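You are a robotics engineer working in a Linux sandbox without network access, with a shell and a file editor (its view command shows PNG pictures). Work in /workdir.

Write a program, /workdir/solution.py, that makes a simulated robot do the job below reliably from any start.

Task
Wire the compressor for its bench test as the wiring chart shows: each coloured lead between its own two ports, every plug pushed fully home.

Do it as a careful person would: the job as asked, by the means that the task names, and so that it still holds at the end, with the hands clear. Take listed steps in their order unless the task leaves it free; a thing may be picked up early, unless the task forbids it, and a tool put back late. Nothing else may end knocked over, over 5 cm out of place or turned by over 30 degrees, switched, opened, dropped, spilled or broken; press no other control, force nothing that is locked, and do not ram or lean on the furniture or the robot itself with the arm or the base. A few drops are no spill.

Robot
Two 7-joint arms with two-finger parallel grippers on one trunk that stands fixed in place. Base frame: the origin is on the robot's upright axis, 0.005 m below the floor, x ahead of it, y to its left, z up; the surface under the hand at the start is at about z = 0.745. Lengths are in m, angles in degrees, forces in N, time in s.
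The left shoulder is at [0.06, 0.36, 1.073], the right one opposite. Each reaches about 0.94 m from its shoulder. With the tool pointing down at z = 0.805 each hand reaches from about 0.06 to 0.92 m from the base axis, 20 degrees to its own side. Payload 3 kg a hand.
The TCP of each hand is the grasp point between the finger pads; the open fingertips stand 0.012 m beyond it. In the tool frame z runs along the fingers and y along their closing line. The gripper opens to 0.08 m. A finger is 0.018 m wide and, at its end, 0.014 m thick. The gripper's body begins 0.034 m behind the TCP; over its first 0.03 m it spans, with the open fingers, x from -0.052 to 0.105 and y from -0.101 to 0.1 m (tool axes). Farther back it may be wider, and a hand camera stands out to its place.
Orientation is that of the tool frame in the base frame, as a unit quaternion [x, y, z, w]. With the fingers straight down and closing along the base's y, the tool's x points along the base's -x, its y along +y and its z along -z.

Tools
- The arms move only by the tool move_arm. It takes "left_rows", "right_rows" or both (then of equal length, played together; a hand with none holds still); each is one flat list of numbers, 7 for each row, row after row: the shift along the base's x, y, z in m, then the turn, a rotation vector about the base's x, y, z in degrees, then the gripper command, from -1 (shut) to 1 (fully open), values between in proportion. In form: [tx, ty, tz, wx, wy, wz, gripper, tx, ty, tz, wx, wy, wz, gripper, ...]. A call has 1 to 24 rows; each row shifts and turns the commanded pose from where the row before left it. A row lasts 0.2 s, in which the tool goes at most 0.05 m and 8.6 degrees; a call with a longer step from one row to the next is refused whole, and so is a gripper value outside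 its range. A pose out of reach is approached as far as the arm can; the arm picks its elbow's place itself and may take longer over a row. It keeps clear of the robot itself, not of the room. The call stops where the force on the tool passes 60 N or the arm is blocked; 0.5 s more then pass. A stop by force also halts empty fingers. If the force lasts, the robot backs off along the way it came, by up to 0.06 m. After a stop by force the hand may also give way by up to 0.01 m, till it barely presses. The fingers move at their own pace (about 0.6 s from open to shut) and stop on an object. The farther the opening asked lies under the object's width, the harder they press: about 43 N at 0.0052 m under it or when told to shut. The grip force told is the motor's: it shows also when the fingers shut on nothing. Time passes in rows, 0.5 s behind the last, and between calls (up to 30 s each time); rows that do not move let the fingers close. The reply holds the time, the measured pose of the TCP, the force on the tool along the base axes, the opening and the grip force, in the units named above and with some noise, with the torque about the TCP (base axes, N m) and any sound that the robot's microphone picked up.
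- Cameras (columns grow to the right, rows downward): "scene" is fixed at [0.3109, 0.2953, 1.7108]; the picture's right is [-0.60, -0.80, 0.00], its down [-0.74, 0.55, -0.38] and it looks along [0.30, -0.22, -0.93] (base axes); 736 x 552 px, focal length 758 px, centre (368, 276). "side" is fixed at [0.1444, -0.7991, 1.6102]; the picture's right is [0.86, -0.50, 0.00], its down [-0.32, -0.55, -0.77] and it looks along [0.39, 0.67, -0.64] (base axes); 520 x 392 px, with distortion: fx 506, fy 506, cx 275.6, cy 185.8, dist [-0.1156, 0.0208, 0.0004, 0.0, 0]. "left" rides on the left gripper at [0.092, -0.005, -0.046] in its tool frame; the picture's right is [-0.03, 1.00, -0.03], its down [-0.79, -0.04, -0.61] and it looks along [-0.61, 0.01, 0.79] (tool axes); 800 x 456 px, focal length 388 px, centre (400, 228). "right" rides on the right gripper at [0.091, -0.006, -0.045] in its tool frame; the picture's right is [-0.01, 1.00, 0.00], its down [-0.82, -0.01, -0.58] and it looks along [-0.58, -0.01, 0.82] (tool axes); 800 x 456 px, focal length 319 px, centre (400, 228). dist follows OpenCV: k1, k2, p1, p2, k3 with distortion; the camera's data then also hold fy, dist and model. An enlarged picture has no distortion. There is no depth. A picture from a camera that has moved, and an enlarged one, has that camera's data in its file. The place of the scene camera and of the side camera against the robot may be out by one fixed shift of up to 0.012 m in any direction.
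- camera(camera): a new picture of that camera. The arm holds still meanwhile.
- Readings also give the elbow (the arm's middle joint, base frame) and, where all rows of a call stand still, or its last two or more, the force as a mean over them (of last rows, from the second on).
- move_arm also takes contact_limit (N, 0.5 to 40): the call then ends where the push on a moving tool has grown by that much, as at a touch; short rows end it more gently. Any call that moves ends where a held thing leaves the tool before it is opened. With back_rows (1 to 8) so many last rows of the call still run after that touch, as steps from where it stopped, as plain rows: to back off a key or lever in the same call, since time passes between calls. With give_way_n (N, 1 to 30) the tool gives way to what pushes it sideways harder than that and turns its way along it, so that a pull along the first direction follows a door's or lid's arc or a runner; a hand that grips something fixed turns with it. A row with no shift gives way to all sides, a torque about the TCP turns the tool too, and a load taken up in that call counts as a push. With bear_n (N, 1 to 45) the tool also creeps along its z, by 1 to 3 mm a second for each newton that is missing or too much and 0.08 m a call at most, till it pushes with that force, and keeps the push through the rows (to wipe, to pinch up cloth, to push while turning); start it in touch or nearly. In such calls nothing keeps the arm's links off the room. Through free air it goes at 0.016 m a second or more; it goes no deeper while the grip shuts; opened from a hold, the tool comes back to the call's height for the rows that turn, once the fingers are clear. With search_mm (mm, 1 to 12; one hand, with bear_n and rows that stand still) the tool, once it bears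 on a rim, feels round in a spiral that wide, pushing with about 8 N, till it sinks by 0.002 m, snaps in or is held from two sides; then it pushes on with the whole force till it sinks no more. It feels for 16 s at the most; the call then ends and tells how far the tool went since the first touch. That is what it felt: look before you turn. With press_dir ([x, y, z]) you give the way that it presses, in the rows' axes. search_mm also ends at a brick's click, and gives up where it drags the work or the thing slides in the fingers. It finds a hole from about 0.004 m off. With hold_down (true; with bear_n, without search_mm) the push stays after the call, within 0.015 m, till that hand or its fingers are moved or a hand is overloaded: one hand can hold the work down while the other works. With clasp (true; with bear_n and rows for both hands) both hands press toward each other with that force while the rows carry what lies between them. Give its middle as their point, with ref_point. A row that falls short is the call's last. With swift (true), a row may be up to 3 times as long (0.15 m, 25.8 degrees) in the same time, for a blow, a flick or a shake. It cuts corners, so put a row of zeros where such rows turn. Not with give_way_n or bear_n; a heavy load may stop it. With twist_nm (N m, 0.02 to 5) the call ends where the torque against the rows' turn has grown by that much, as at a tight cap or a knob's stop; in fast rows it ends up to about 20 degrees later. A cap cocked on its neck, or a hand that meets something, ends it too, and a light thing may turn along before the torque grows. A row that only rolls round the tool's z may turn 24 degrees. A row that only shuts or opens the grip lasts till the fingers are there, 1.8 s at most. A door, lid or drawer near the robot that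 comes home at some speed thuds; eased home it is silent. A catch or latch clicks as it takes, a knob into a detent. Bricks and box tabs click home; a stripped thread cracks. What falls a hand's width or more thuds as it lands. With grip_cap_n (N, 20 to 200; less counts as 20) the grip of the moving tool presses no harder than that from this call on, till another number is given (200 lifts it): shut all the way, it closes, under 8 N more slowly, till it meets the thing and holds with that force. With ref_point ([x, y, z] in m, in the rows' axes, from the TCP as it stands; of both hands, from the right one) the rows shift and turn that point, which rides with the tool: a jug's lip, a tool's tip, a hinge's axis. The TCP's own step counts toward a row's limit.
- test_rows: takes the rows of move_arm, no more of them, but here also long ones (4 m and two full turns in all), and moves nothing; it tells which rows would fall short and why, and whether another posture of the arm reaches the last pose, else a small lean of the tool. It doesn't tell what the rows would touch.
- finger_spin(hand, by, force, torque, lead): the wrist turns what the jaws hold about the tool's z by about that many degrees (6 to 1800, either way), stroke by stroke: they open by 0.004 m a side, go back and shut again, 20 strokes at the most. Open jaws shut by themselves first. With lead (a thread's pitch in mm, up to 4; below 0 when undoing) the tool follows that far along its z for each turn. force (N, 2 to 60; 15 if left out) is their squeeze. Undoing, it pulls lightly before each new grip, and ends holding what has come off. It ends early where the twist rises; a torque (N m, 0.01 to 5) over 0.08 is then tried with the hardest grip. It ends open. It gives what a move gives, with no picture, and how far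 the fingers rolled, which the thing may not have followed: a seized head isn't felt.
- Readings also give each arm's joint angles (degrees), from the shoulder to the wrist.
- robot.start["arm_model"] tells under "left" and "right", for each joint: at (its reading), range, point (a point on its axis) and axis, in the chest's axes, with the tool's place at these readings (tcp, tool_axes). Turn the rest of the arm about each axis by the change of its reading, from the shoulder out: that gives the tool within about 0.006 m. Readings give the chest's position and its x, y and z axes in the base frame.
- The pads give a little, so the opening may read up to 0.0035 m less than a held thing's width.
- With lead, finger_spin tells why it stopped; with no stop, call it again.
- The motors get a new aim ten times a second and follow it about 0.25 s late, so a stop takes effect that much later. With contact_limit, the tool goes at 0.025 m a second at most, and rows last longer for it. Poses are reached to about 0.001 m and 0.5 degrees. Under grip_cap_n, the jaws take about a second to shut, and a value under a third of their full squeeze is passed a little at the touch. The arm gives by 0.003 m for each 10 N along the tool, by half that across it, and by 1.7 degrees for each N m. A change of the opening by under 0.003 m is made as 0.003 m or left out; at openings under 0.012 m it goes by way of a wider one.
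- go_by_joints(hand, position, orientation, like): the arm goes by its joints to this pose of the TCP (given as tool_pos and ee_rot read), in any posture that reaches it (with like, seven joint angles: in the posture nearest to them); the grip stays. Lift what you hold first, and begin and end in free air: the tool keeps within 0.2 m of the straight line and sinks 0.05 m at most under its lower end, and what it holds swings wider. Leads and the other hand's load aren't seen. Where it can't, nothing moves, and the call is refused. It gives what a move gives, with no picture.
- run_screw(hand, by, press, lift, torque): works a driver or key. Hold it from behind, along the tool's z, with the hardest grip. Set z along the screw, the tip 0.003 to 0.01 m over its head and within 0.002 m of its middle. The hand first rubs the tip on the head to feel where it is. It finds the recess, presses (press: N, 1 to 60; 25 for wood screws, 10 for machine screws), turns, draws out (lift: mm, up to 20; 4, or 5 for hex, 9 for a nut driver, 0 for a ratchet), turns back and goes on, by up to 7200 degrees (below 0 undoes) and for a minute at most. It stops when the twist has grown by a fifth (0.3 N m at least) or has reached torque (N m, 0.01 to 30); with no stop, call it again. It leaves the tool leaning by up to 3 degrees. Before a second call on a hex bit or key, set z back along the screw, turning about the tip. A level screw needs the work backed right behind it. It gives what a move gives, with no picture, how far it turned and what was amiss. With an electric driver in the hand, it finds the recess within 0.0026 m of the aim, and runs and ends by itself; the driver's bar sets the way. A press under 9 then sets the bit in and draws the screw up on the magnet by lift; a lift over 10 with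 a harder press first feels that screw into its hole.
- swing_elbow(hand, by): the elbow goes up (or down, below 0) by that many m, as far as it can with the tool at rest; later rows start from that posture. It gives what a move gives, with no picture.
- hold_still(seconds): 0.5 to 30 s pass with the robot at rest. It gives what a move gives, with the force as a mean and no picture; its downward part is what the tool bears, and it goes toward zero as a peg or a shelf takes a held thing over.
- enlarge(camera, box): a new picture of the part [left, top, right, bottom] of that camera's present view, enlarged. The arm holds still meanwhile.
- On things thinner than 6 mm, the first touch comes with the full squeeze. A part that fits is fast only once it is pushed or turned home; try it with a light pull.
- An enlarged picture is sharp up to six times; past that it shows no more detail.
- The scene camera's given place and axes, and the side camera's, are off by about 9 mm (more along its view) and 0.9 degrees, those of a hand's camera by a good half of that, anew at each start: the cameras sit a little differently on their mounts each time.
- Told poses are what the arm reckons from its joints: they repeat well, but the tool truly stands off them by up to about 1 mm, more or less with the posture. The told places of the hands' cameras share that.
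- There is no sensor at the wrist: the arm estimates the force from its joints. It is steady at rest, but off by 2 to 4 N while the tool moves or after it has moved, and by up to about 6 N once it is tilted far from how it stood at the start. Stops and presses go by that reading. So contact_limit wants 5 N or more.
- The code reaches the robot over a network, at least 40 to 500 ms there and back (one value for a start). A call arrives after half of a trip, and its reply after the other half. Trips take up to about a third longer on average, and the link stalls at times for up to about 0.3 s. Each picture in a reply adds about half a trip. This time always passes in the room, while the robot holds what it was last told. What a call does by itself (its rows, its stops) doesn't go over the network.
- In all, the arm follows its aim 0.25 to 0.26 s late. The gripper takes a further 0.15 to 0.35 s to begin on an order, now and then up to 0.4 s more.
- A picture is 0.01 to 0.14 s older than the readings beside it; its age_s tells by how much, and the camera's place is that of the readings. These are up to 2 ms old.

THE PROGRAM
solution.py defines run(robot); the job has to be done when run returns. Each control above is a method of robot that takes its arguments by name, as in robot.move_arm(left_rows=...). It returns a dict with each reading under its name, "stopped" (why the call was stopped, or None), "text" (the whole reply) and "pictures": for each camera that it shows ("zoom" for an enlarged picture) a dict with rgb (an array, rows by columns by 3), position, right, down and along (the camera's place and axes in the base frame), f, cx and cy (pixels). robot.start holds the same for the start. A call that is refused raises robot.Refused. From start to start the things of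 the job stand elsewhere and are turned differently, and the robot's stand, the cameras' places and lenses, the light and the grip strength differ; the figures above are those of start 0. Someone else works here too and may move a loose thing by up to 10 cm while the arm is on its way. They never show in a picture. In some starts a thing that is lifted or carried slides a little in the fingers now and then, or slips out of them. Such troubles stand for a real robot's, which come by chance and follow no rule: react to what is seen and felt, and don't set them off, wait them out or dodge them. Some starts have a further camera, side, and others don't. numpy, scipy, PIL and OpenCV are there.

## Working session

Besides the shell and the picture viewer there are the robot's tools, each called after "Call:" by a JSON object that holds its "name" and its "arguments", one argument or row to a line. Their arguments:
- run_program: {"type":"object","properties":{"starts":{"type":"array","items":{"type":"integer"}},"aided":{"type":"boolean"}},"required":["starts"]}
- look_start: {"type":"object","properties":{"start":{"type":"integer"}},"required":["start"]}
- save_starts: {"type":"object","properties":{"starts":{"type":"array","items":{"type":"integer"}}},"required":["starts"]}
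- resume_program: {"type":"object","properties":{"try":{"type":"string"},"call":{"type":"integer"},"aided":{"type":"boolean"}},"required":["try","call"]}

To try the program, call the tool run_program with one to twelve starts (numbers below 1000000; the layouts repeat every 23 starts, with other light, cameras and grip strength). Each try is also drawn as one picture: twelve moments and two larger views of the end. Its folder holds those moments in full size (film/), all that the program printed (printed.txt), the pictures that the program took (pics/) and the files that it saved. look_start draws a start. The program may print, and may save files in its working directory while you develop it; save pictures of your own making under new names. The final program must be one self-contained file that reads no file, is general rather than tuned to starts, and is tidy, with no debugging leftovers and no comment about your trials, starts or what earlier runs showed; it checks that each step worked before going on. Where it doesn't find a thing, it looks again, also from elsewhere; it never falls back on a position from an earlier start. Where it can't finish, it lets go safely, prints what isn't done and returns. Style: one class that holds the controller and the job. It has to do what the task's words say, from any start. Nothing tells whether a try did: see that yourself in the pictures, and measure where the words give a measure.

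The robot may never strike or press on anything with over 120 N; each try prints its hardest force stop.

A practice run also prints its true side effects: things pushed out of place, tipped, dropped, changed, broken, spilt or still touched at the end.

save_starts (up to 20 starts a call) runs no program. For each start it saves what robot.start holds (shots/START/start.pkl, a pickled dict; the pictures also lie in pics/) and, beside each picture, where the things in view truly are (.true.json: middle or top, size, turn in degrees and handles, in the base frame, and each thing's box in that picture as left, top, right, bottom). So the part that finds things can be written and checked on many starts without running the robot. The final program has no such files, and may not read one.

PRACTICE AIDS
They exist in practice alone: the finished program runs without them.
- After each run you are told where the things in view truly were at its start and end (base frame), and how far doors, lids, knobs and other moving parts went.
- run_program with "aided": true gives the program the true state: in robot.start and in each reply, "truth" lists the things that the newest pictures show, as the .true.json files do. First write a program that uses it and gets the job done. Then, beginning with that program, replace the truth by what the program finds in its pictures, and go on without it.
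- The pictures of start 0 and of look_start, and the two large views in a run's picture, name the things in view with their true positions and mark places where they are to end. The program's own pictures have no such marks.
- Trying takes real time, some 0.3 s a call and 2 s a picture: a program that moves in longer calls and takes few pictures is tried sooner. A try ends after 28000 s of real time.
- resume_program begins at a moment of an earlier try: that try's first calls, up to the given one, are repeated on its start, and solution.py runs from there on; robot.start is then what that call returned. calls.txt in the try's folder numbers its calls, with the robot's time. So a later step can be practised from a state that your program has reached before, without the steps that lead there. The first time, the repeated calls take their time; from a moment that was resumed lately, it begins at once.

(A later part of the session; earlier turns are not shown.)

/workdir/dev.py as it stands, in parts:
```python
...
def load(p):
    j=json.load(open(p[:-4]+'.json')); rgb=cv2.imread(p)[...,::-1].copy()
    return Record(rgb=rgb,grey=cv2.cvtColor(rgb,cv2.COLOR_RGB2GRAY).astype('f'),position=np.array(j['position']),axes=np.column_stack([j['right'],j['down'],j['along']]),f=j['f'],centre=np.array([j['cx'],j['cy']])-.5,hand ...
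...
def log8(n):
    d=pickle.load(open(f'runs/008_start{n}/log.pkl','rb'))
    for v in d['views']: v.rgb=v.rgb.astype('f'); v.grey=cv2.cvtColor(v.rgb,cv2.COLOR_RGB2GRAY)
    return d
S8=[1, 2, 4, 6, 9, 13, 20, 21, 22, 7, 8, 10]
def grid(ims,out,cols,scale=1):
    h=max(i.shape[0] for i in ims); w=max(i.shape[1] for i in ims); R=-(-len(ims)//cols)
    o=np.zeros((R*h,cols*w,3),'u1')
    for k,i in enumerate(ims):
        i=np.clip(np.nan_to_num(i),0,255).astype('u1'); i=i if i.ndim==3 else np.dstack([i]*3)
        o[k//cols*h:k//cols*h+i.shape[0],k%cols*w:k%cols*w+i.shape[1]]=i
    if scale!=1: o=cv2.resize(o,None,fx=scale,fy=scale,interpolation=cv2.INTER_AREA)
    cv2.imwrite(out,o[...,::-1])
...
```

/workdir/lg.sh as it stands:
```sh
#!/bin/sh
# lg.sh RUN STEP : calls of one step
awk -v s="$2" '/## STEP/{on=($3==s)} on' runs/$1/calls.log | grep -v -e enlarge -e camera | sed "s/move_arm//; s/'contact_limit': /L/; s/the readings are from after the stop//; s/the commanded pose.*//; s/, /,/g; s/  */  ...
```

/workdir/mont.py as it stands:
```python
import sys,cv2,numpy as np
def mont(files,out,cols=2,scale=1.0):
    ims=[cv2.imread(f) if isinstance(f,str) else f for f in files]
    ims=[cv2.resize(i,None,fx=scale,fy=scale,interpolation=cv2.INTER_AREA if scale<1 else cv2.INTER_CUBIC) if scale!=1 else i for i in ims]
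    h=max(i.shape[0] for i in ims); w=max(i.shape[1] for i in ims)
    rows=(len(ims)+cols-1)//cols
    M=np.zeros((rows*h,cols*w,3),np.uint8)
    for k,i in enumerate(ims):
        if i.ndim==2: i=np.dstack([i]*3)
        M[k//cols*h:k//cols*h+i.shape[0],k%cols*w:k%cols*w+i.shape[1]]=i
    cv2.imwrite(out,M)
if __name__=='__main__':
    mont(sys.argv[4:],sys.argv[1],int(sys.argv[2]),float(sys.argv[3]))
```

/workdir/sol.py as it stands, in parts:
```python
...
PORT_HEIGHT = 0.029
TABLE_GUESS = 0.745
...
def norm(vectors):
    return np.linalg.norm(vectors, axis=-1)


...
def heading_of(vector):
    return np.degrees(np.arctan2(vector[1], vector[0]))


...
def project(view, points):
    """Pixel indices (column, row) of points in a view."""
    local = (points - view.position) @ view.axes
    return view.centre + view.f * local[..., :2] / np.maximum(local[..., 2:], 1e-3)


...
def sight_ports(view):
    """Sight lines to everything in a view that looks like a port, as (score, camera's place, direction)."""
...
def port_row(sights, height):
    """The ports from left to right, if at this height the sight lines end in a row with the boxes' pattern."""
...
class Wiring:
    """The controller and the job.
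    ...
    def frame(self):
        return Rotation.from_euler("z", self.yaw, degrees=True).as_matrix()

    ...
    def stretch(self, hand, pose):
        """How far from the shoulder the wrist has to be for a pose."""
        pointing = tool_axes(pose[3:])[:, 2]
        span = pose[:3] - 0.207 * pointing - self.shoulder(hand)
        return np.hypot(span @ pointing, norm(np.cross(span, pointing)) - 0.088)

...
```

View /workdir/v/a.png

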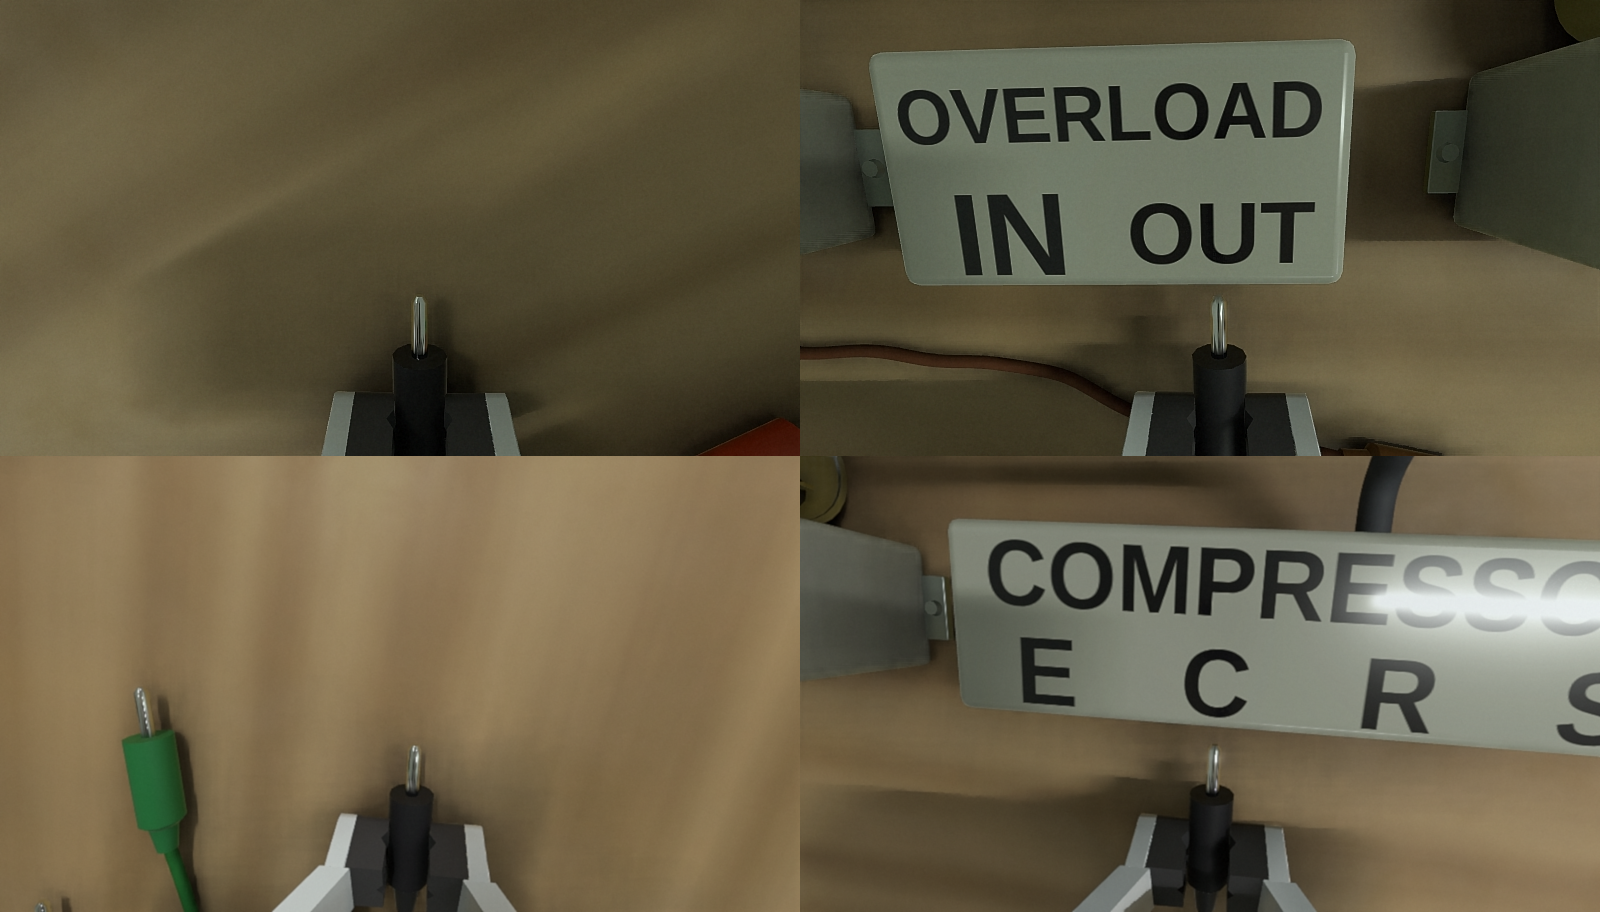

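View /workdir/runs/009_start2/pics/220_zoom.png

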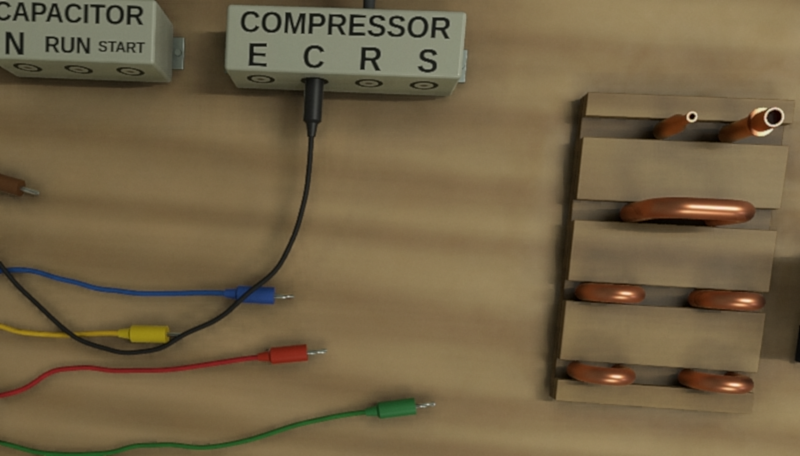

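View /workdir/start0/pics/000_scene.png

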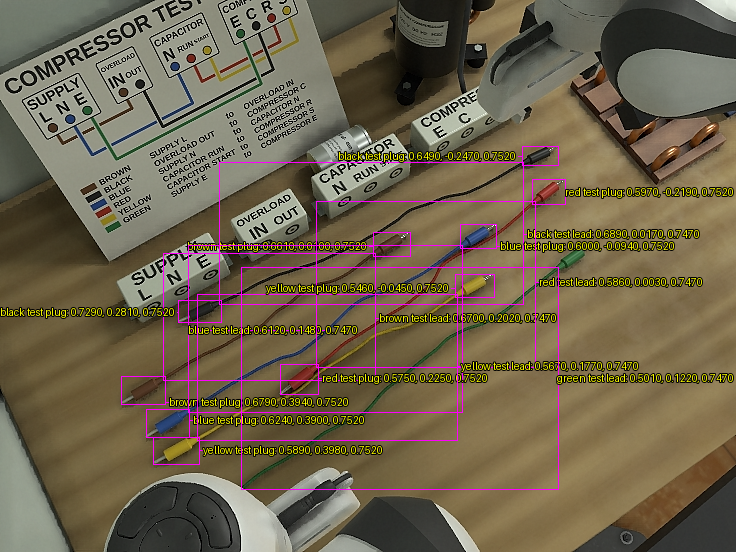

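```bash
cd /workdir && cat t7.py t8.py dev.py; ls runs/008_start1 runs/008_start1/pics | head -60; ls shots
```

```text
from dev import *
from sol import *
import time
ims=[];out={}
for n in S8:
    d=log8(n); V=[v for i,v in enumerate(d['views']) if i%3]; P=d['ports']; t=time.time()
    for v in V:
        p=d['poses'][v.hand]
        v.fingers=[p[:3]+np.array([[x,s*(.04+y),z] for x in(-.013,.013) for y,z in((-.002,.015),(.018,.015),(-.002,-.034),(.032,-.034))])@tool_axes(p[3:]).T for s in(1,-1)]
    top=merge_maps([table_map(v,np.array([-.47,P[-1,1]-.2]),np.array([.05,.26]),P) for v in V])
    lo,hi=free_area(top,P); crop(top,lo,hi); t1=time.time()
    pl={c:find_plugs(top,c) for c in INKS}; t2=time.time()
    W=[trace_cord(top,c,p[0].place,p[1].place) for c,p in pl.items() if len(p)>1]
    print(n,lo[0].round(3),(lo[1]-P[-1,1]).round(3),hi[1].round(3),' '.join(c[:3]+':'+','.join('%.2f'%p.score for p in q) for c,q in pl.items()),[len(w)*2 for w in W],'%.1f %.1f %.1f'%(t1-t,t2-t1,time.time()-t2))
    ims.append(draw(top,sum(pl.values(),[]),W)[:400])
grid(ims[:6],'v/a.png',2,.85); grid(ims[6:],'v/b.png',2,.85)
from dev import *
from sol import *
import time
st=pickle.load(open('shots/0/start.pkl','rb'))
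for n in S8:
    d=log8(n); V=[v for i,v in enumerate(d['views']) if i%3]; P=d['ports']
    for v in V: v.fingers=placed(finger_outlines(.08,.003),d['poses'][v.hand])
    w=Wiring(Record(start=st)); w.origin=np.array([.79,.33,.74]); w.ports=P; w.colours=d['col']
    top=merge_maps([table_map(v,np.array([-.47,P[-1,1]-.2]),np.array([.05,.26]),P) for v in V])
    w.area=free_area(top,P); crop(top,*w.area); t=time.time()
    leads=[w.find_lead(top,c) for c in INKS]
    g,a,aim=w.next_step(top,leads)
    print(n,a.__name__,g.colour,g.hand,g.on_plug,grasp_pose(g).round(3),np.round(aim,3),round(time.time()-t,1),' '.join(''.join('R' if w.plugging_grasp(top,e,[]) else '%.2f,'%w.shifting_grasp(top,e,[])[1] for e in es) for es in leads))
import json,glob,pickle,cv2,numpy as np
from types import SimpleNamespace as Record
np.set_printoptions(precision=4,suppress=True,linewidth=200)
def load(p):
    j=json.load(open(p[:-4]+'.json')); rgb=cv2.imread(p)[...,::-1].copy()
    return Record(rgb=rgb,grey=cv2.cvtColor(rgb,cv2.COLOR_RGB2GRAY).astype('f'),position=np.array(j['position']),axes=np.column_stack([j['right'],j['down'],j['along']]),f=j['f'],centre=np.array([j['cx'],j['cy']])-.5,hand='left' if 'left' in p else 'right',path=p)
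def views(run):
    L=pickle.load(open(run+'/log.pkl','rb'))
    fs=[f for f in sorted(glob.glob(run+'/pics/*.png')) if '/000_' not in f]
    out=[]
    for f,(tag,h,pose) in zip(fs,L['log']):
        v=load(f); v.tag=tag; v.pose=pose; out.append(v)
    return out,L
def log8(n):
    d=pickle.load(open(f'runs/008_start{n}/log.pkl','rb'))
    for v in d['views']: v.rgb=v.rgb.astype('f'); v.grey=cv2.cvtColor(v.rgb,cv2.COLOR_RGB2GRAY)
    return d
S8=[1, 2, 4, 6, 9, 13, 20, 21, 22, 7, 8, 10]
def grid(ims,out,cols,scale=1):
    h=max(i.shape[0] for i in ims); w=max(i.shape[1] for i in ims); R=-(-len(ims)//cols)
    o=np.zeros((R*h,cols*w,3),'u1')
    for k,i in enumerate(ims):
        i=np.clip(np.nan_to_num(i),0,255).astype('u1'); i=i if i.ndim==3 else np.dstack([i]*3)
        o[k//cols*h:k//cols*h+i.shape[0],k%cols*w:k%cols*w+i.shape[1]]=i
    if scale!=1: o=cv2.resize(o,None,fx=scale,fy=scale,interpolation=cv2.INTER_AREA)
    cv2.imwrite(out,o[...,::-1])
PAL=np.array([(130,70,30),(0,0,0),(40,80,255),(255,0,0),(255,230,0),(0,170,0),(255,255,255),(255,140,80),(185,185,170),(165,165,150),(110,110,130)],'u1')
def draw(top,plugs=(),paths=()):
    im=np.ascontiguousarray(PAL[top.labels][::-1,::-1]); hi=top.places[-1,-1]
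    px=lambda p:tuple(((hi-p)[::-1]*1000).round().astype(int).tolist())
    from sol import spread
    for w in paths:
        for p in w[::4]: cv2.circle(im,px(p),0,(0,255,255),-1)
    for p in plugs:
        c=spread(p.place,p.heading,np.array([-.011,.019,.034,.019,-.011]),np.array([.009,.009,0,-.009,-.009]))
        cv2.polylines(im,[np.array([px(q) for q in c])],True,(255,0,255),1)
    return im
runs/008_start1:
calls.log
calls.txt
film
film.png
log.pkl
pics
printed.txt
solution.py

runs/008_start1/pics:
000_left.json
000_left.png
000_right.json
000_right.png
000_scene.json
000_scene.png
000_side.json
000_side.png
002_left.json
002_left.png
003_right.json
003_right.png
006_left.json
006_left.png
008_left.json
008_left.png
010_left.json
010_left.png
013_left.json
013_left.png
015_left.json
015_left.png
017_left.json
017_left.png
020_left.json
020_left.png
022_left.json
022_left.png
024_left.json
024_left.png
027_right.json
027_right.png
029_right.json
029_right.png
031_right.json
031_right.png
034_right.json
034_right.png
036_right.json
036_right.png
039_right.json
039_right.png
041_right.json
041_right.png
043_right.json
043_right.png
046_left.json
046_left.png
047_zoom.json
0
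1
10
11
12
13
14
15
16
17
18
19
2
20
21
22
23
24
25
26
27
28
29
3
30
31
32
33
34
35
36
37
38
39
4
5
6
7
8
9
```

```bash
cd /workdir && python3 mont.py v/a.png 3 0.55 runs/009_start2/map0[1-7].png runs/009_start7/map0[1-5].png; ./lg.sh 009_start2 5; ./lg.sh 009_start2 6
```

```text
## STEP 5 plug_in black left plug at [-0.317 -0.127] hd 151 turn 0 lean 20 roll 0 behind 0.00 -> 4 cpu 0.0
126 234.0 l n22 p[0.4919,0.2164,0.8701] F[0.1,2.1,0.2] w0.0799 q[41,14,-21,131,1,54,-13] el0.28 r n22 p[0.4283,-0.2524,1.0514] F[2.1,1.1,0.9] w0.0797 q[-19,-32,37,147,10,62,-79] el-0.27 
127 235.5 l n3 p[0.4925,0.2158,0.8079] F[-0.1,2.0,-0.1] w0.0799 q[39,23,-19,131,5,46,-15] el0.26 
129 237.6 l n3 p[0.4972,0.2169,0.7816] F[0.7,1.5,1.1] w0.0259 q[38,27,-18,129,7,44,-16] el0.25 
130 238.7 l n1 p[0.4975,0.2167,0.7834] F[0.9,2.2,-0.3] w0.0259 q[38,27,-18,129,7,44,-16] el0.25 
131 241.5 {L8} l n9 p[0.4972,0.2164,0.7476] F[0.3,0.6,-0.9] w0.0259 q[38,32,-17,128,9,40,-17] el0.23 
132 243.1 l n2 p[0.4973,0.2164,0.7479] F[0.3,0.6,-0.9] w0.0116 q[38,32,-17,128,9,40,-17] el0.23 
134 247.1 {L12} l n2 p[0.4976,0.2157,0.8116] F[0.3,3.2,-1.8] w0.0116 q[40,23,-20,130,5,47,-14] el0.25 
## refit [5.5 0.8] 1.0
135 259.0 {L12} l n22 p[0.7626,0.1306,0.8119] F[-1.9,1.0,-2.6] w0.0116 q[10,47,8,93,-29,21,-141] el0.30 
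136 261.7 {L12} l n1 p[0.7613,0.1304,0.7677] F[-1.5,0.9,-3.7] w0.0116 q[11,52,6,91,-30,18,-141] el0.29 
137 262.8 l n1 p[0.7622,0.13,0.7694] F[-1.6,1.3,-2.3] w0.0116 q[10,52,7,91,-30,19,-141] el0.29 
138 263.8 l n1 p[0.7615,0.1301,0.7682] F[-2.2,0.8,-3.5] w0.0116 q[10,52,7,91,-30,18,-141] el0.29 
139 264.9 l n1 p[0.7622,0.1311,0.7697] F[-2.5,0.2,-2.5] w0.0116 q[10,52,7,91,-30,19,-141] el0.29 
141 268.7 {L8} l n12 p[0.7808,0.1293,0.7686] F[-0.2,1.0,-4.8] w0.0116 q[10,55,8,86,-29,21,-142] el0.29 {'stopped': "stopped in row 12 (left hand): the force on the tool changed by as much as was asked; 
142 269.9 l n2 p[0.7807,0.1291,0.7685] F[-6.7,3.0,-2.6] w0.0116 q[10,55,7,86,-30,21,-142] el0.29 
143 271.2 l n2 p[0.7808,0.1292,0.7685] F[-11.0,3.3,-1.3] w0.0116 q[10,55,7,86,-30,21,-142] el0.29 
144 272.4 l n2 p[0.7823,0.1292,0.7687] F[-12.6,5.5,-0.9] w0.0116 q[10,55,7,85,-29,21,-142] el0.29 
145 273.7 l n2 p[0.785,0.1293,0.7687] F[-13.1,4.9,-0.8] w0.0116 q[10,56,7,85,-29,21,-142] el0.29 {'heard': 'snap'}
## pushed True [-1. 0. -0.] [-13.3083 4.3021 -0.8 ]
146 274.7 l n1 p[0.785,0.1293,0.7686] F[-7.8,3.9,-2.2] w0.0116 q[10,56,7,85,-29,21,-142] el0.29 
147 276.2 l n2 p[0.7859,0.1284,0.7685] F[-2.4,1.7,-2.3] w0.0216 q[10,56,7,84,-29,21,-142] el0.29 
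148 278.3 l n6 p[0.7855,0.1286,0.8721] F[-1.5,1.2,-2.9] w0.0216 q[7,44,12,89,-27,29,-145] el0.31 
149 282.2 l n15 p[0.6236,0.2974,1.1518] F[-2.5,0.6,-2.6] w0.0799 q[-12,-11,18,126,3,40,-178] el0.34 r n15 p[0.5996,-0.1896,1.1525] F[2.0,-0.5,0.4] w0.0797 q[-9,-11,27,125,-4,42,-156] el-0.32 
## STEP 6 plug_in black right plug at [-0.307 -0.563] hd -84 turn 0 lean 20 roll 0 behind 0.00 -> 9 cpu 0.0
156 291.2 l n14 p[0.4554,0.374,1.0521] F[0.1,1.2,-1.6] w0.0799 q[-25,-28,26,148,2,57,-95] el0.29 r n14 p[0.4815,-0.2209,0.8719] F[1.0,0.3,1.6] w0.0797 q[-20,10,43,141,-38,44,-40] el-0.35 
157 292.7 r n3 p[0.4822,-0.2196,0.8072] F[3.0,-0.1,2.2] w0.0797 q[-15,22,36,138,-52,42,-29] el-0.36 
159 295.3 r n3 p[0.4828,-0.217,0.7831] F[1.9,-0.3,2.4] w0.0257 q[-13,26,33,137,-56,41,-26] el-0.36 
160 297.9 {L8} r n9 p[0.4816,-0.218,0.7483] F[3.2,-0.3,2.2] w0.0257 q[-12,32,31,134,-63,40,-20] el-0.37 
161 299.4 r n2 p[0.4816,-0.2181,0.748] F[3.1,0.1,2.0] w0.0116 q[-12,32,31,134,-63,40,-20] el-0.37 
163 303.4 {L12} r n2 p[0.4822,-0.2174,0.8119] F[1.0,0.3,-0.3] w0.0116 q[-16,21,37,139,-52,42,-29] el-0.36 
## refit [0.3 2. ] 1.0
164 315.1 {L12} r n12 p[0.7487,-0.1626,0.8115] F[1.8,0.3,-0.1] w0.0116 q[-18,53,39,95,-67,35,-118] el-0.40 
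165 317.7 {L12} r n1 p[0.7487,-0.1616,0.7697] F[2.6,-0.6,0.4] w0.0116 q[-15,58,36,92,-71,33,-115] el-0.40 
166 318.7 r n1 p[0.7496,-0.1629,0.7685] F[2.1,1.0,0.1] w0.0116 q[-16,58,36,92,-71,32,-115] el-0.40 
167 319.8 r n1 p[0.7484,-0.1623,0.7687] F[2.8,-0.5,0.1] w0.0116 q[-16,58,36,93,-71,32,-115] el-0.40 
169 322.9 {L8} r n13 p[0.7612,-0.1625,0.7691] F[0.8,0.5,0.3] w0.0116 q[-15,59,36,89,-70,33,-117] el-0.39 {'stopped': "stopped in row 9 (right hand): the force on the tool changed by as much as was asked; 
170 340.3 {'bear_n': 12,'search_mm': 6,'press_dir': [0.9989753879428741,-0.04525675954356242,-0.0]} r n4 p[0.7699,-0.1628,0.7707] F[-6.6,5.2,-10.8] w0.0116 q[-13,60,35,87,-67,36,-121] el-0.39 {'the right tool went since the first 
171 341.6 r n2 p[0.7699,-0.1628,0.7707] F[-11.5,3.6,-9.8] w0.0116 q[-13,60,35,86,-67,36,-121] el-0.39 
172 342.9 r n2 p[0.7699,-0.1628,0.7707] F[-17.2,3.9,-8.8] w0.0116 q[-13,60,35,86,-67,36,-121] el-0.39 
173 344.1 r n2 p[0.7699,-0.1628,0.7707] F[-25.0,2.5,-7.3] w0.0116 q[-13,60,35,86,-66,36,-121] el-0.39 
174 345.3 r n2 p[0.77,-0.1627,0.7707] F[-32.3,1.1,-5.6] w0.0116 q[-13,60,35,86,-66,37,-121] el-0.39 
175 346.6 r n2 p[0.7702,-0.1627,0.7707] F[-38.7,-0.1,-3.6] w0.0116 q[-13,60,36,86,-66,37,-122] el-0.39 
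176 347.8 r n2 p[0.7756,-0.1627,0.7703] F[-27.3,0.9,-6.0] w0.0116 q[-13,61,36,85,-66,37,-123] el-0.38 {'heard': 'snap'}
## pushed True [2.7 0.8 1.6] [-27.3128 -0.3364 -6. ]
177 348.9 r n1 p[0.776,-0.1628,0.7702] F[-10.4,3.8,-8.8] w0.0116 q[-13,61,35,85,-66,37,-122] el-0.38 
178 350.9 r n2 p[0.776,-0.1628,0.7702] F[1.1,-1.2,0.0] w0.0216 q[-13,61,35,85,-66,37,-122] el-0.38 
179 353.0 r n6 p[0.7819,-0.1673,0.8787] F[2.9,0.8,-0.9] w0.0216 q[-17,50,41,89,-59,42,-127] el-0.39 
180 357.0 l n15 p[0.6216,0.2971,1.1517] F[-2.1,1.5,-1.7] w0.0799 q[-7,-11,13,127,1,40,-177] el0.34 r n15 p[0.6,-0.1889,1.1523] F[3.2,-0.2,-1.0] w0.0799 q[-42,-20,57,125,14,43,-169] el-0.26 
```

View /workdir/v/a.png

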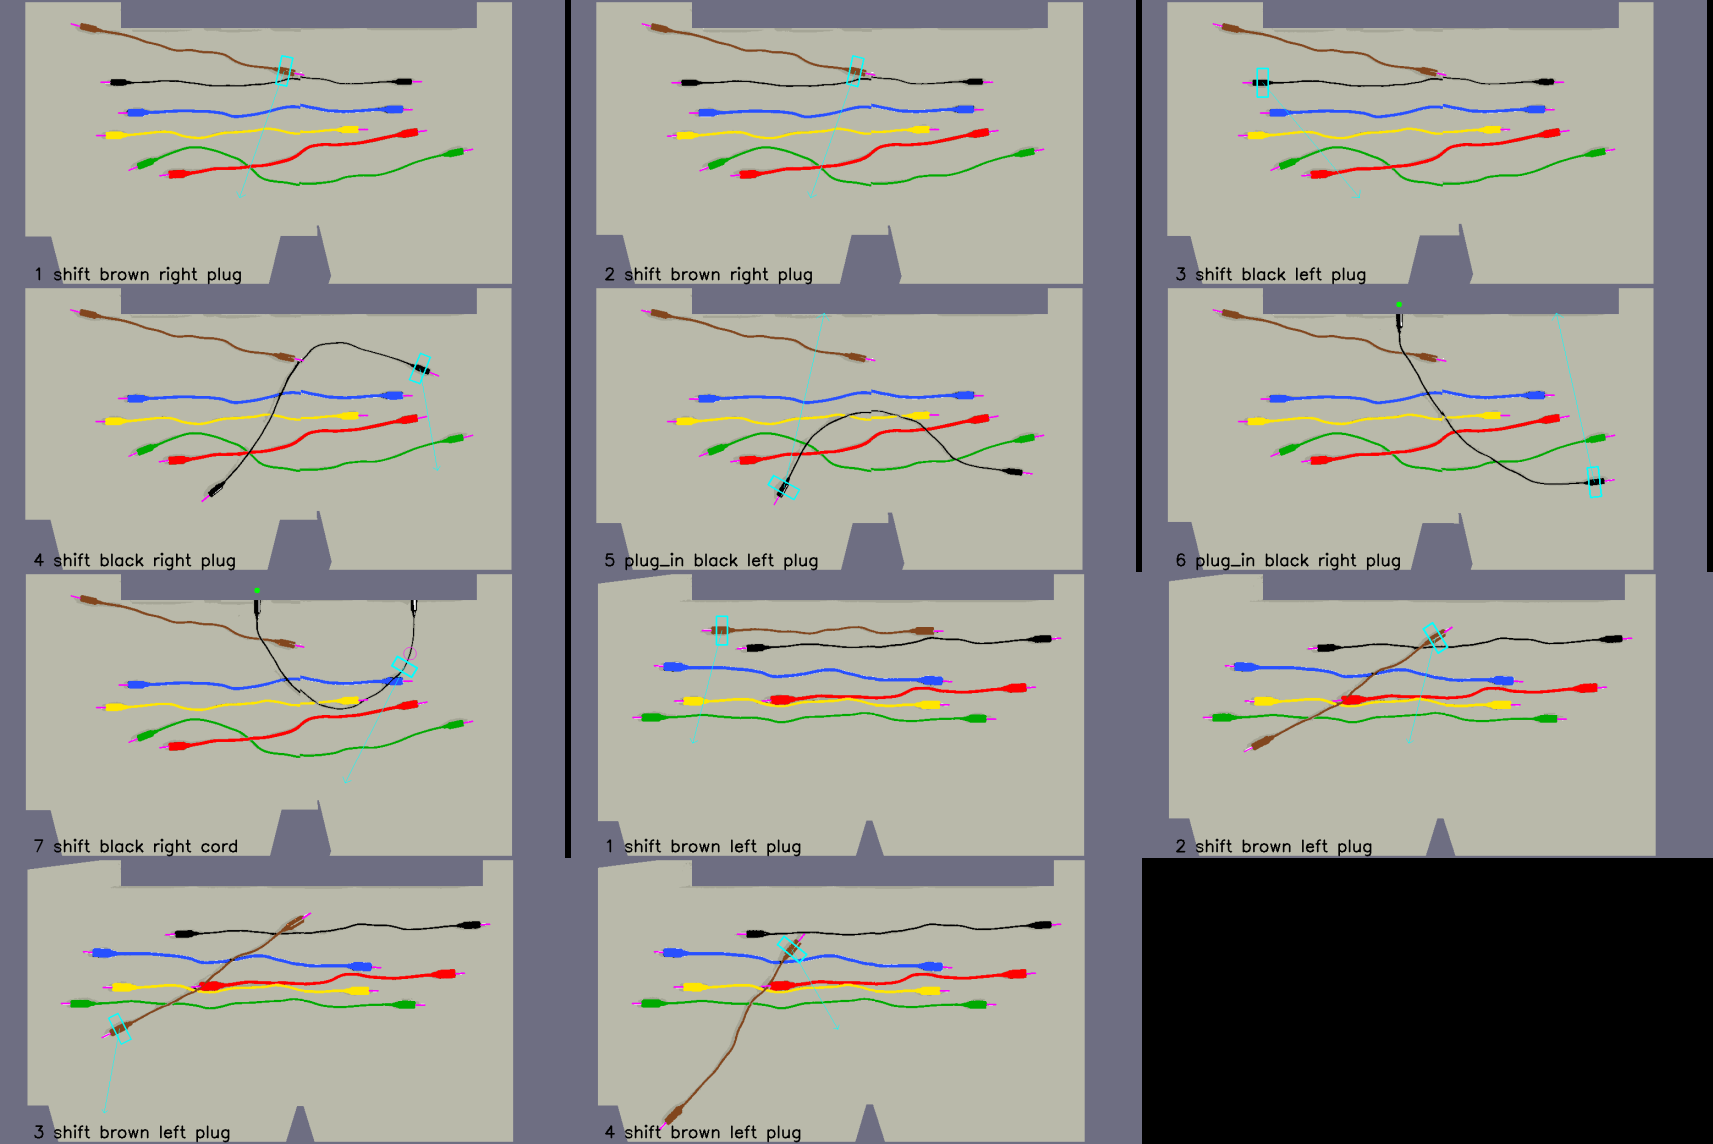

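```bash
cd /workdir && ls shots/0 shots/0/pics; python3 - <<'E'
import json,glob,pickle,numpy as np
j=json.load(open(glob.glob('shots/0/pics/*scene.true.json')[0]))
print(type(j), str(j)[:900])
print([ (t.get('name')) for t in (j if isinstance(j,list) else j['things'])])
st=pickle.load(open('shots/0/start.pkl','rb'))
print(st['arm_model']['left']['range'], st['arm_model']['right']['range'])
fs=[]
for n in range(40):
    s=pickle.load(open(f'shots/{n}/start.pkl','rb'))
    fs+= [(round(s['pictures'][h]['f']),'dist' in s['pictures'][h]) for h in('left','right')]
print(min(fs),max(fs),sum(f[1] for f in fs))
d=pickle.load(open('runs/008_start1/log.pkl','rb')); print(d.keys())
E
grep -E '^(17[6-9]) ' runs/009_start2/calls.log | cut -c1-400; sed -n 176,180p runs/009_start2/calls.txt | cut -c1-300
```

```text
shots/0:
pics
start.pkl

shots/0/pics:
000_left.json
000_left.png
000_left.true.json
000_right.json
000_right.png
000_right.true.json
000_scene.json
000_scene.png
000_scene.true.json
000_side.json
000_side.png
000_side.true.json
<class 'dict'> {'time_s': 0.0, 'things': [{'name': 'brown test lead', 'centre': [0.67, 0.202, 0.747], 'corners': [[0.677, 0.367, 0.752], [0.662, 0.037, 0.752], [0.662, 0.037, 0.752], [0.677, 0.367, 0.752]], 'top_z': 0.752, 'box': [163, 253, 375, 380]}, {'name': 'brown test plug', 'centre': [0.679, 0.394, 0.752], 'size': [0.014, 0.014, 0.055], 'yaw': -6.0, 'tilt': 90, 'foot_top_z': [0.745, 0.759], 'box': [121, 376, 165, 404]}, {'name': 'brown test plug', 'centre': [0.661, 0.01, 0.752], 'size': [0.014, 0.014, 0.055], 'yaw': -4.0, 'tilt': 90, 'foot_top_z': [0.745, 0.759], 'box': [373, 232, 410, 256]}, {'name': 'black test lead', 'centre': [0.689, 0.017, 0.747], 'corners': [[0.653, -0.22, 0.752], [0.653, -0.22, 0.752], [0.725, 0.254, 0.752], [0.725, 0.254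, 0.752]], 'top_z': 0.752, 'box': [219, 162, 523, 304]}, {'name': 'black test plug', 'centre': [0.729, 0.281, 0.752], 'size': [0.014, 0.014, 0.055], 'yaw'
['brown test lead', 'brown test plug', 'brown test plug', 'black test lead', 'black test plug', 'black test plug', 'blue test lead', 'blue test plug', 'blue test plug', 'red test lead', 'red test plug', 'red test plug', 'yellow test lead', 'yellow test plug', 'yellow test plug', 'green test lead']
[[-164.0, 164.0], [-99.0, 99.0], [-164.0, 164.0], [6.0, 174.0], [-164.0, 164.0], [-33.0, 179.0], [-209.0, 119.0]] [[-164.0, 164.0], [-99.0, 99.0], [-164.0, 164.0], [6.0, 174.0], [-164.0, 164.0], [-33.0, 179.0], [-209.0, 119.0]]
(318, False) (404, False) 0
dict_keys(['col', 'ports', 'views', 'poses'])
176 347.8 move_arm   r n2 p[0.7756, -0.1627, 0.7703] F[-27.3, 0.9, -6.0] w0.0116 q[-13, 61, 36, 85, -66, 37, -123] el-0.38 {'heard': 'snap'}
177 348.9 move_arm   r n1 p[0.776, -0.1628, 0.7702] F[-10.4, 3.8, -8.8] w0.0116 q[-13, 61, 35, 85, -66, 37, -122] el-0.38 
178 350.9 move_arm   r n2 p[0.776, -0.1628, 0.7702] F[1.1, -1.2, 0.0] w0.0216 q[-13, 61, 35, 85, -66, 37, -122] el-0.38 
179 353.0 move_arm   r n6 p[0.7819, -0.1673, 0.8787] F[2.9, 0.8, -0.9] w0.0216 q[-17, 50, 41, 89, -59, 42, -127] el-0.39 
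176 347.8 s move_arm
177 348.9 s move_arm
178 350.9 s move_arm
179 353.0 s move_arm
180 357.0 s move_arm
```

```bash
cd /workdir && tail -12 runs/008_start1/calls.log | cut -c1-260; cat runs/008_start1/printed.txt | head; cat runs/008_start1/pics/046_left.json | cut -c1-400; python3 -c "
import pickle
st=pickle.load(open('shots/0/start.pkl','rb'))
print([k for k in st]); print(st['text'][:1500])"
```

```text
34 41.3 move_arm   l n6 p[0.3969, 0.3814, 1.052] F[-2.4, 1.0, 1.2] w0.0799 q[3, -36, -1, 155, -13, 62, -77] el0.37 r n6 p[0.6901, -0.0026, 0.8326] F[0.5, -1.7, 0.2] w0.0799 q[32, 49, 2, 79, -29, 56, -41] el-0.20 
35 None camera {'camera': 'right'}  
36 43.7 move_arm   l n8 p[0.3968, 0.3814, 1.0525] F[-1.9, 2.8, 1.0] w0.0799 q[3, -36, -2, 156, -12, 62, -77] el0.37 r n8 p[0.6804, -0.0139, 0.8428] F[0.4, -2.3, -0.3] w0.0799 q[29, 39, -2, 103, -54, 17, -52] el-0.23 
37 None camera {'camera': 'right'}  
## adjust [ 5  8  8 10 12 12 12 14 11 10  8  5] [array([ 5.4, -0.7, -1.1, -7. , -4.5,  7.9,  0.1]), array([-0.7,  1.2, -1.3, -4.6,  7. , -3.9, -0.7])] [[1.6, 4.8, 3.3], [3.3, 0.2, 0.2]]
38 51.4 move_arm   l n15 p[0.5633, 0.3293, 1.1541] F[-1.4, 2.1, 1.2] w0.0799 q[25, -23, -19, 136, -17, 43, -159] el0.41 r n15 p[0.6049, -0.1607, 1.153] F[-0.9, -1.7, -0.9] w0.0799 q[0, -8, 20, 123, -5, 42, -160] el-0.33 
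39 None camera {'camera': 'left'}  
40 None enlarge {'camera': 'left', 'box': [170, 27, 597, 199]}  
41 None enlarge {'camera': 'left', 'box': [192, 181, 574, 338]}  
42 None camera {'camera': 'right'}  
43 None enlarge {'camera': 'right', 'box': [227, 66, 607, 255]}  
44 None enlarge {'camera': 'right', 'box': [223, 210, 584, 397]}  
{"position": [0.624, 0.338, 1.2338], "right": [0.1066, -0.9942, -0.0114], "down": [-0.9639, -0.1063, 0.2442], "along": [-0.244, -0.015, -0.9697], "f": 329.9, "cx": 400.0, "cy": 228.0, "age_s": 0.02}
['stopped', 'text', 'clock', 'left_tool_pos', 'left_ee_rot', 'left_ft_force', 'left_moment', 'left_gripper_width', 'left_gripper_force', 'left_joint angles', 'left_elbow', 'right_tool_pos', 'right_ee_rot', 'right_ft_force', 'right_moment', 'right_gripper_width', 'right_gripper_force', 'right_joint angles', 'right_elbow', 'chest position', 'chest axes', 'pictures', 'arm_model']
clock: 0.0
left_tool_pos: [0.3925, 0.3626, 1.0192]
left_ee_rot: [0.0, 1.0, 0.0, 0.0]
left_ft_force: [0.0, 0.0, 0.0]
left_moment: [0.0, 0.0, 0.0]
left_gripper_width: 0.08
left_gripper_force: 0.1
left_joint angles: [-4.2, -35.8, 3.9, 160.5, 2.8, 55.3, -2.6]
left_elbow: [-0.057, 0.3461, 1.377]
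right_tool_pos: [0.6, -0.1431, 1.0465]
right_ee_rot: [0.0, 1.0, 0.0, 0.0]
right_ft_force: [0.0, 0.0, 0.0]
right_moment: [0.0, 0.0, 0.0]
right_gripper_width: 0.08
right_gripper_force: 0.0
right_joint angles: [16.5, 7.1, 5.6, 113.3, -0.8, 59.7, 22.4]
right_elbow: [0.1731, -0.3179, 1.376]
chest position: [-0.0001, 0.0001, 1.0731]
chest axes: [[1.0, 0.0004, 0.0], [-0.0004, 1.0, 0.0], [0.0, 0.0, 1.0]]
```

```bash
cd /workdir && cat >> dev.py <<'E'
def bench8(n):
    import re
    from sol import Wiring, heading_of
    d=log8(n)
    line=[l for l in open(f'runs/008_start{n}/calls.log') if 'move_arm' in l][-1]
    a,b=[np.array(eval(x)) for x in re.findall(r'p(\[[^\]]*\])',line)]
    w=Wiring(Record(start=pickle.load(open(f'shots/{n}/start.pkl','rb'))))
    w.yaw=heading_of(a-b)-heading_of(d['poses']['left']-d['poses']['right']); w.origin=a-w.frame()@d['poses']['left'][:3]
    w.ports=d['ports']; w.colours=d['col']
    return w,d
E
cat > t9.py <<'E'
from dev import *
from sol import *
for n in S8:
    w,d=bench8(n)
    s=lambda h,p,lean,hd=0,roll=0: '%3.0f'%(1000*w.stretch(h,np.array([*w.ports[p]+(-.019,0,.008),hd,lean,roll])))
    print('%2d'%n,w.origin.round(3),'%5.1f'%w.yaw,'| L3B',s('left',3,0,180),s('left',3,-8,180),'| R3',s('right',3,30),'| L4',s('left',4,20),'| R5',s('right',5,20),s('right',5,30),'L5',s('left',5,20),'| L6',s('left',6,20),s('left',6,30),'R6',s('right',6,20),'| L7',s('left',7,20),s('left',7,30),'R7',s('right',7,20),'R8',s('right',8,20))
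    # rough port finding
    fs=sorted(glob.glob(f'runs/008_start{n}/pics/*.png')); fs=[f for f in fs if '/000_' not in f]
    for k in range(0,8,2):
        V=[load(f) for f in fs[k:k+2]]
        sights=[x for v in V for x in sight_ports(v)]
        hs=TABLE_GUESS+PORT_HEIGHT+np.linspace(-.03,.03,31)
        ok=[h for h in hs if port_row(sights,h) is not None]
        if ok: break
    tz=w.origin[2]+w.ports[:,2].mean()
    print('     try',k//2,'true %.3f feasible %.3f..%.3f'%(tz,min(ok),max(ok)))
E
python3 t9.py
```

```text
 1 [0.759 0.386 0.734]   4.9 | L3B 627 603 | R3 757 | L4 586 | R5 707 689 L5 621 | L6 639 622 R6 688 | L7 659 642 R7 672 R8 639
     try 0 true 0.763 feasible 0.752..0.768
 2 [0.814 0.329 0.731]  -2.6 | L3B 672 647 | R3 754 | L4 626 | R5 696 679 L5 657 | L6 672 654 R6 676 | L7 688 670 R7 658 R8 618
     try 0 true 0.760 feasible 0.744..0.804
 4 [0.768 0.355 0.742]   3.6 | L3B 637 613 | R3 741 | L4 595 | R5 691 673 L5 633 | L6 651 633 R6 675 | L7 670 653 R7 659 R8 625
     try 0 true 0.771 feasible 0.770..0.786
 6 [0.795 0.282 0.748]  -2.2 | L3B 666 641 | R3 707 | L4 623 | R5 654 636 L5 659 | L6 677 659 R6 636 | L7 696 678 R7 619 R8 584
     try 0 true 0.777 feasible 0.770..0.778
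 9 [0.76  0.356 0.736]   2.7 | L3B 629 604 | R3 734 | L4 588 | R5 681 664 L5 621 | L6 640 623 R6 662 | L7 661 644 R7 644 R8 614
     try 0 true 0.765 feasible 0.754..0.768
13 [0.783 0.396 0.733]   3.8 | L3B 646 621 | R3 780 | L4 602 | R5 728 710 L5 635 | L6 651 634 R6 709 | L7 670 652 R7 692 R8 657
     try 0 true 0.762 feasible 0.754..0.790
20 [0.755 0.397 0.747]   6.2 | L3B 623 599 | R3 760 | L4 581 | R5 712 694 L5 618 | L6 636 618 R6 695 | L7 656 638 R7 679 R8 647
     try 0 true 0.776 feasible 0.762..0.774
21 [0.744 0.398 0.748]   5.8 | L3B 611 586 | R3 752 | L4 569 | R5 701 683 L5 604 | L6 623 605 R6 682 | L7 643 626 R7 665 R8 633
     try 0 true 0.777 feasible 0.778..0.804
22 [0.768 0.401 0.741]   4.6 | L3B 632 607 | R3 772 | L4 588 | R5 721 703 L5 623 | L6 639 622 R6 703 | L7 657 640 R7 686 R8 650
     try 0 true 0.770 feasible 0.768..0.774
 7 [0.764 0.344 0.739]  -3.7 | L3B 617 592 | R3 722 | L4 571 | R5 656 640 L5 597 | L6 614 596 R6 632 | L7 632 615 R7 609 R8 570
     try 0 true 0.768 feasible 0.768..0.776
 8 [0.76  0.324 0.737]   1.3 | L3B 633 608 | R3 712 | L4 593 | R5 659 642 L5 628 | L6 648 631 R6 639 | L7 670 653 R7 622 R8 592
     try 0 true 0.766 feasible 0.760..0.768
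10 [0.799 0.304 0.74 ]  -2.1 | L3B 665 641 | R3 725 | L4 623 | R5 670 652 L5 653 | L6 672 654 R6 649 | L7 692 674 R7 630 R8 599
     try 3 true 0.769 feasible 0.758..0.758
```

```bash
cd /workdir && cat > t10.py <<'E'
from dev import *
from sol import *
n=10
fs=sorted(glob.glob(f'runs/008_start{n}/pics/*.png')); fs=[f for f in fs if '/000_' not in f]
ims=[]
for f in fs[:4]:
    v=load(f); im=v.rgb.copy()
    for s,o,d in sight_ports(v):
        p=project(v,o+d); cv2.circle(im,tuple(p.round().astype(int).tolist()),12,(255,0,0) if s>.75 else (0,255,255),1)
    ims.append(im)
grid(ims,'v/a.png',2,.9)
for k in range(0,8,2):
    V=[load(f) for f in fs[k:k+2]]
    sights=[x for v in V for x in sight_ports(v)]
    spots=[]
    for score, origin, direction in sorted(sights, key=lambda sight: -sight[0]):
        spot = origin + direction * (.769 - origin[2]) / direction[2]
        if all(norm(s[:3]-spot)>.015 for s in spots): spots.append(np.append(spot,score))
    print(k,' '.join('(%.0f %.0f %.2f)'%(s[0]*1e3,s[1]*1e3,s[3]) for s in sorted(spots,key=lambda s:-s[1]) if abs(s[0]-.79)<.04))
E
python3 t10.py
```

```text
0 (808 302 0.95) (806 261 0.94) (805 218 0.92) (784 138 0.92) (801 134 0.91) (783 97 0.92) (800 92 0.92) (780 15 0.95) (797 6 0.93) (779 -25 0.94) (796 -36 0.93) (778 -67 0.94) (794 -79 0.83) (776 -149 0.93) (775 -189 0.92) (774 -231 0.90) (773 -272 0.91)
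2 (806 302 0.94) (805 260 0.92) (804 218 0.93) (784 139 0.93) (801 133 0.93) (783 99 0.92) (800 91 0.94) (781 15 0.91) (797 5 0.93) (780 -26 0.89) (795 -36 0.92) (779 -66 0.90) (776 -149 0.92) (775 -189 0.92) (774 -231 0.93) (773 -272 0.92)
4 (808 303 0.96) (807 261 0.94) (805 220 0.92) (783 137 0.88) (804 134 0.92) (782 97 0.94) (802 93 0.94) (779 15 0.90) (799 7 0.94) (779 -25 0.89) (798 -35 0.95) (777 -67 0.92) (796 -78 0.93) (776 -148 0.90) (794 -162 0.72) (775 -189 0.90) (773 -230 0.90) (772 -271 0.89)
6 (809 302 0.92) (809 260 0.92) (807 218 0.94) (782 138 0.93) (804 133 0.93) (780 96 0.91) (804 90 0.92) (778 15 0.92) (801 4 0.85) (777 -26 0.92) (799 -37 0.90) (777 -67 0.89) (798 -81 0.79) (775 -149 0.91) (773 -190 0.94) (772 -230 0.91) (772 -271 0.92)
```

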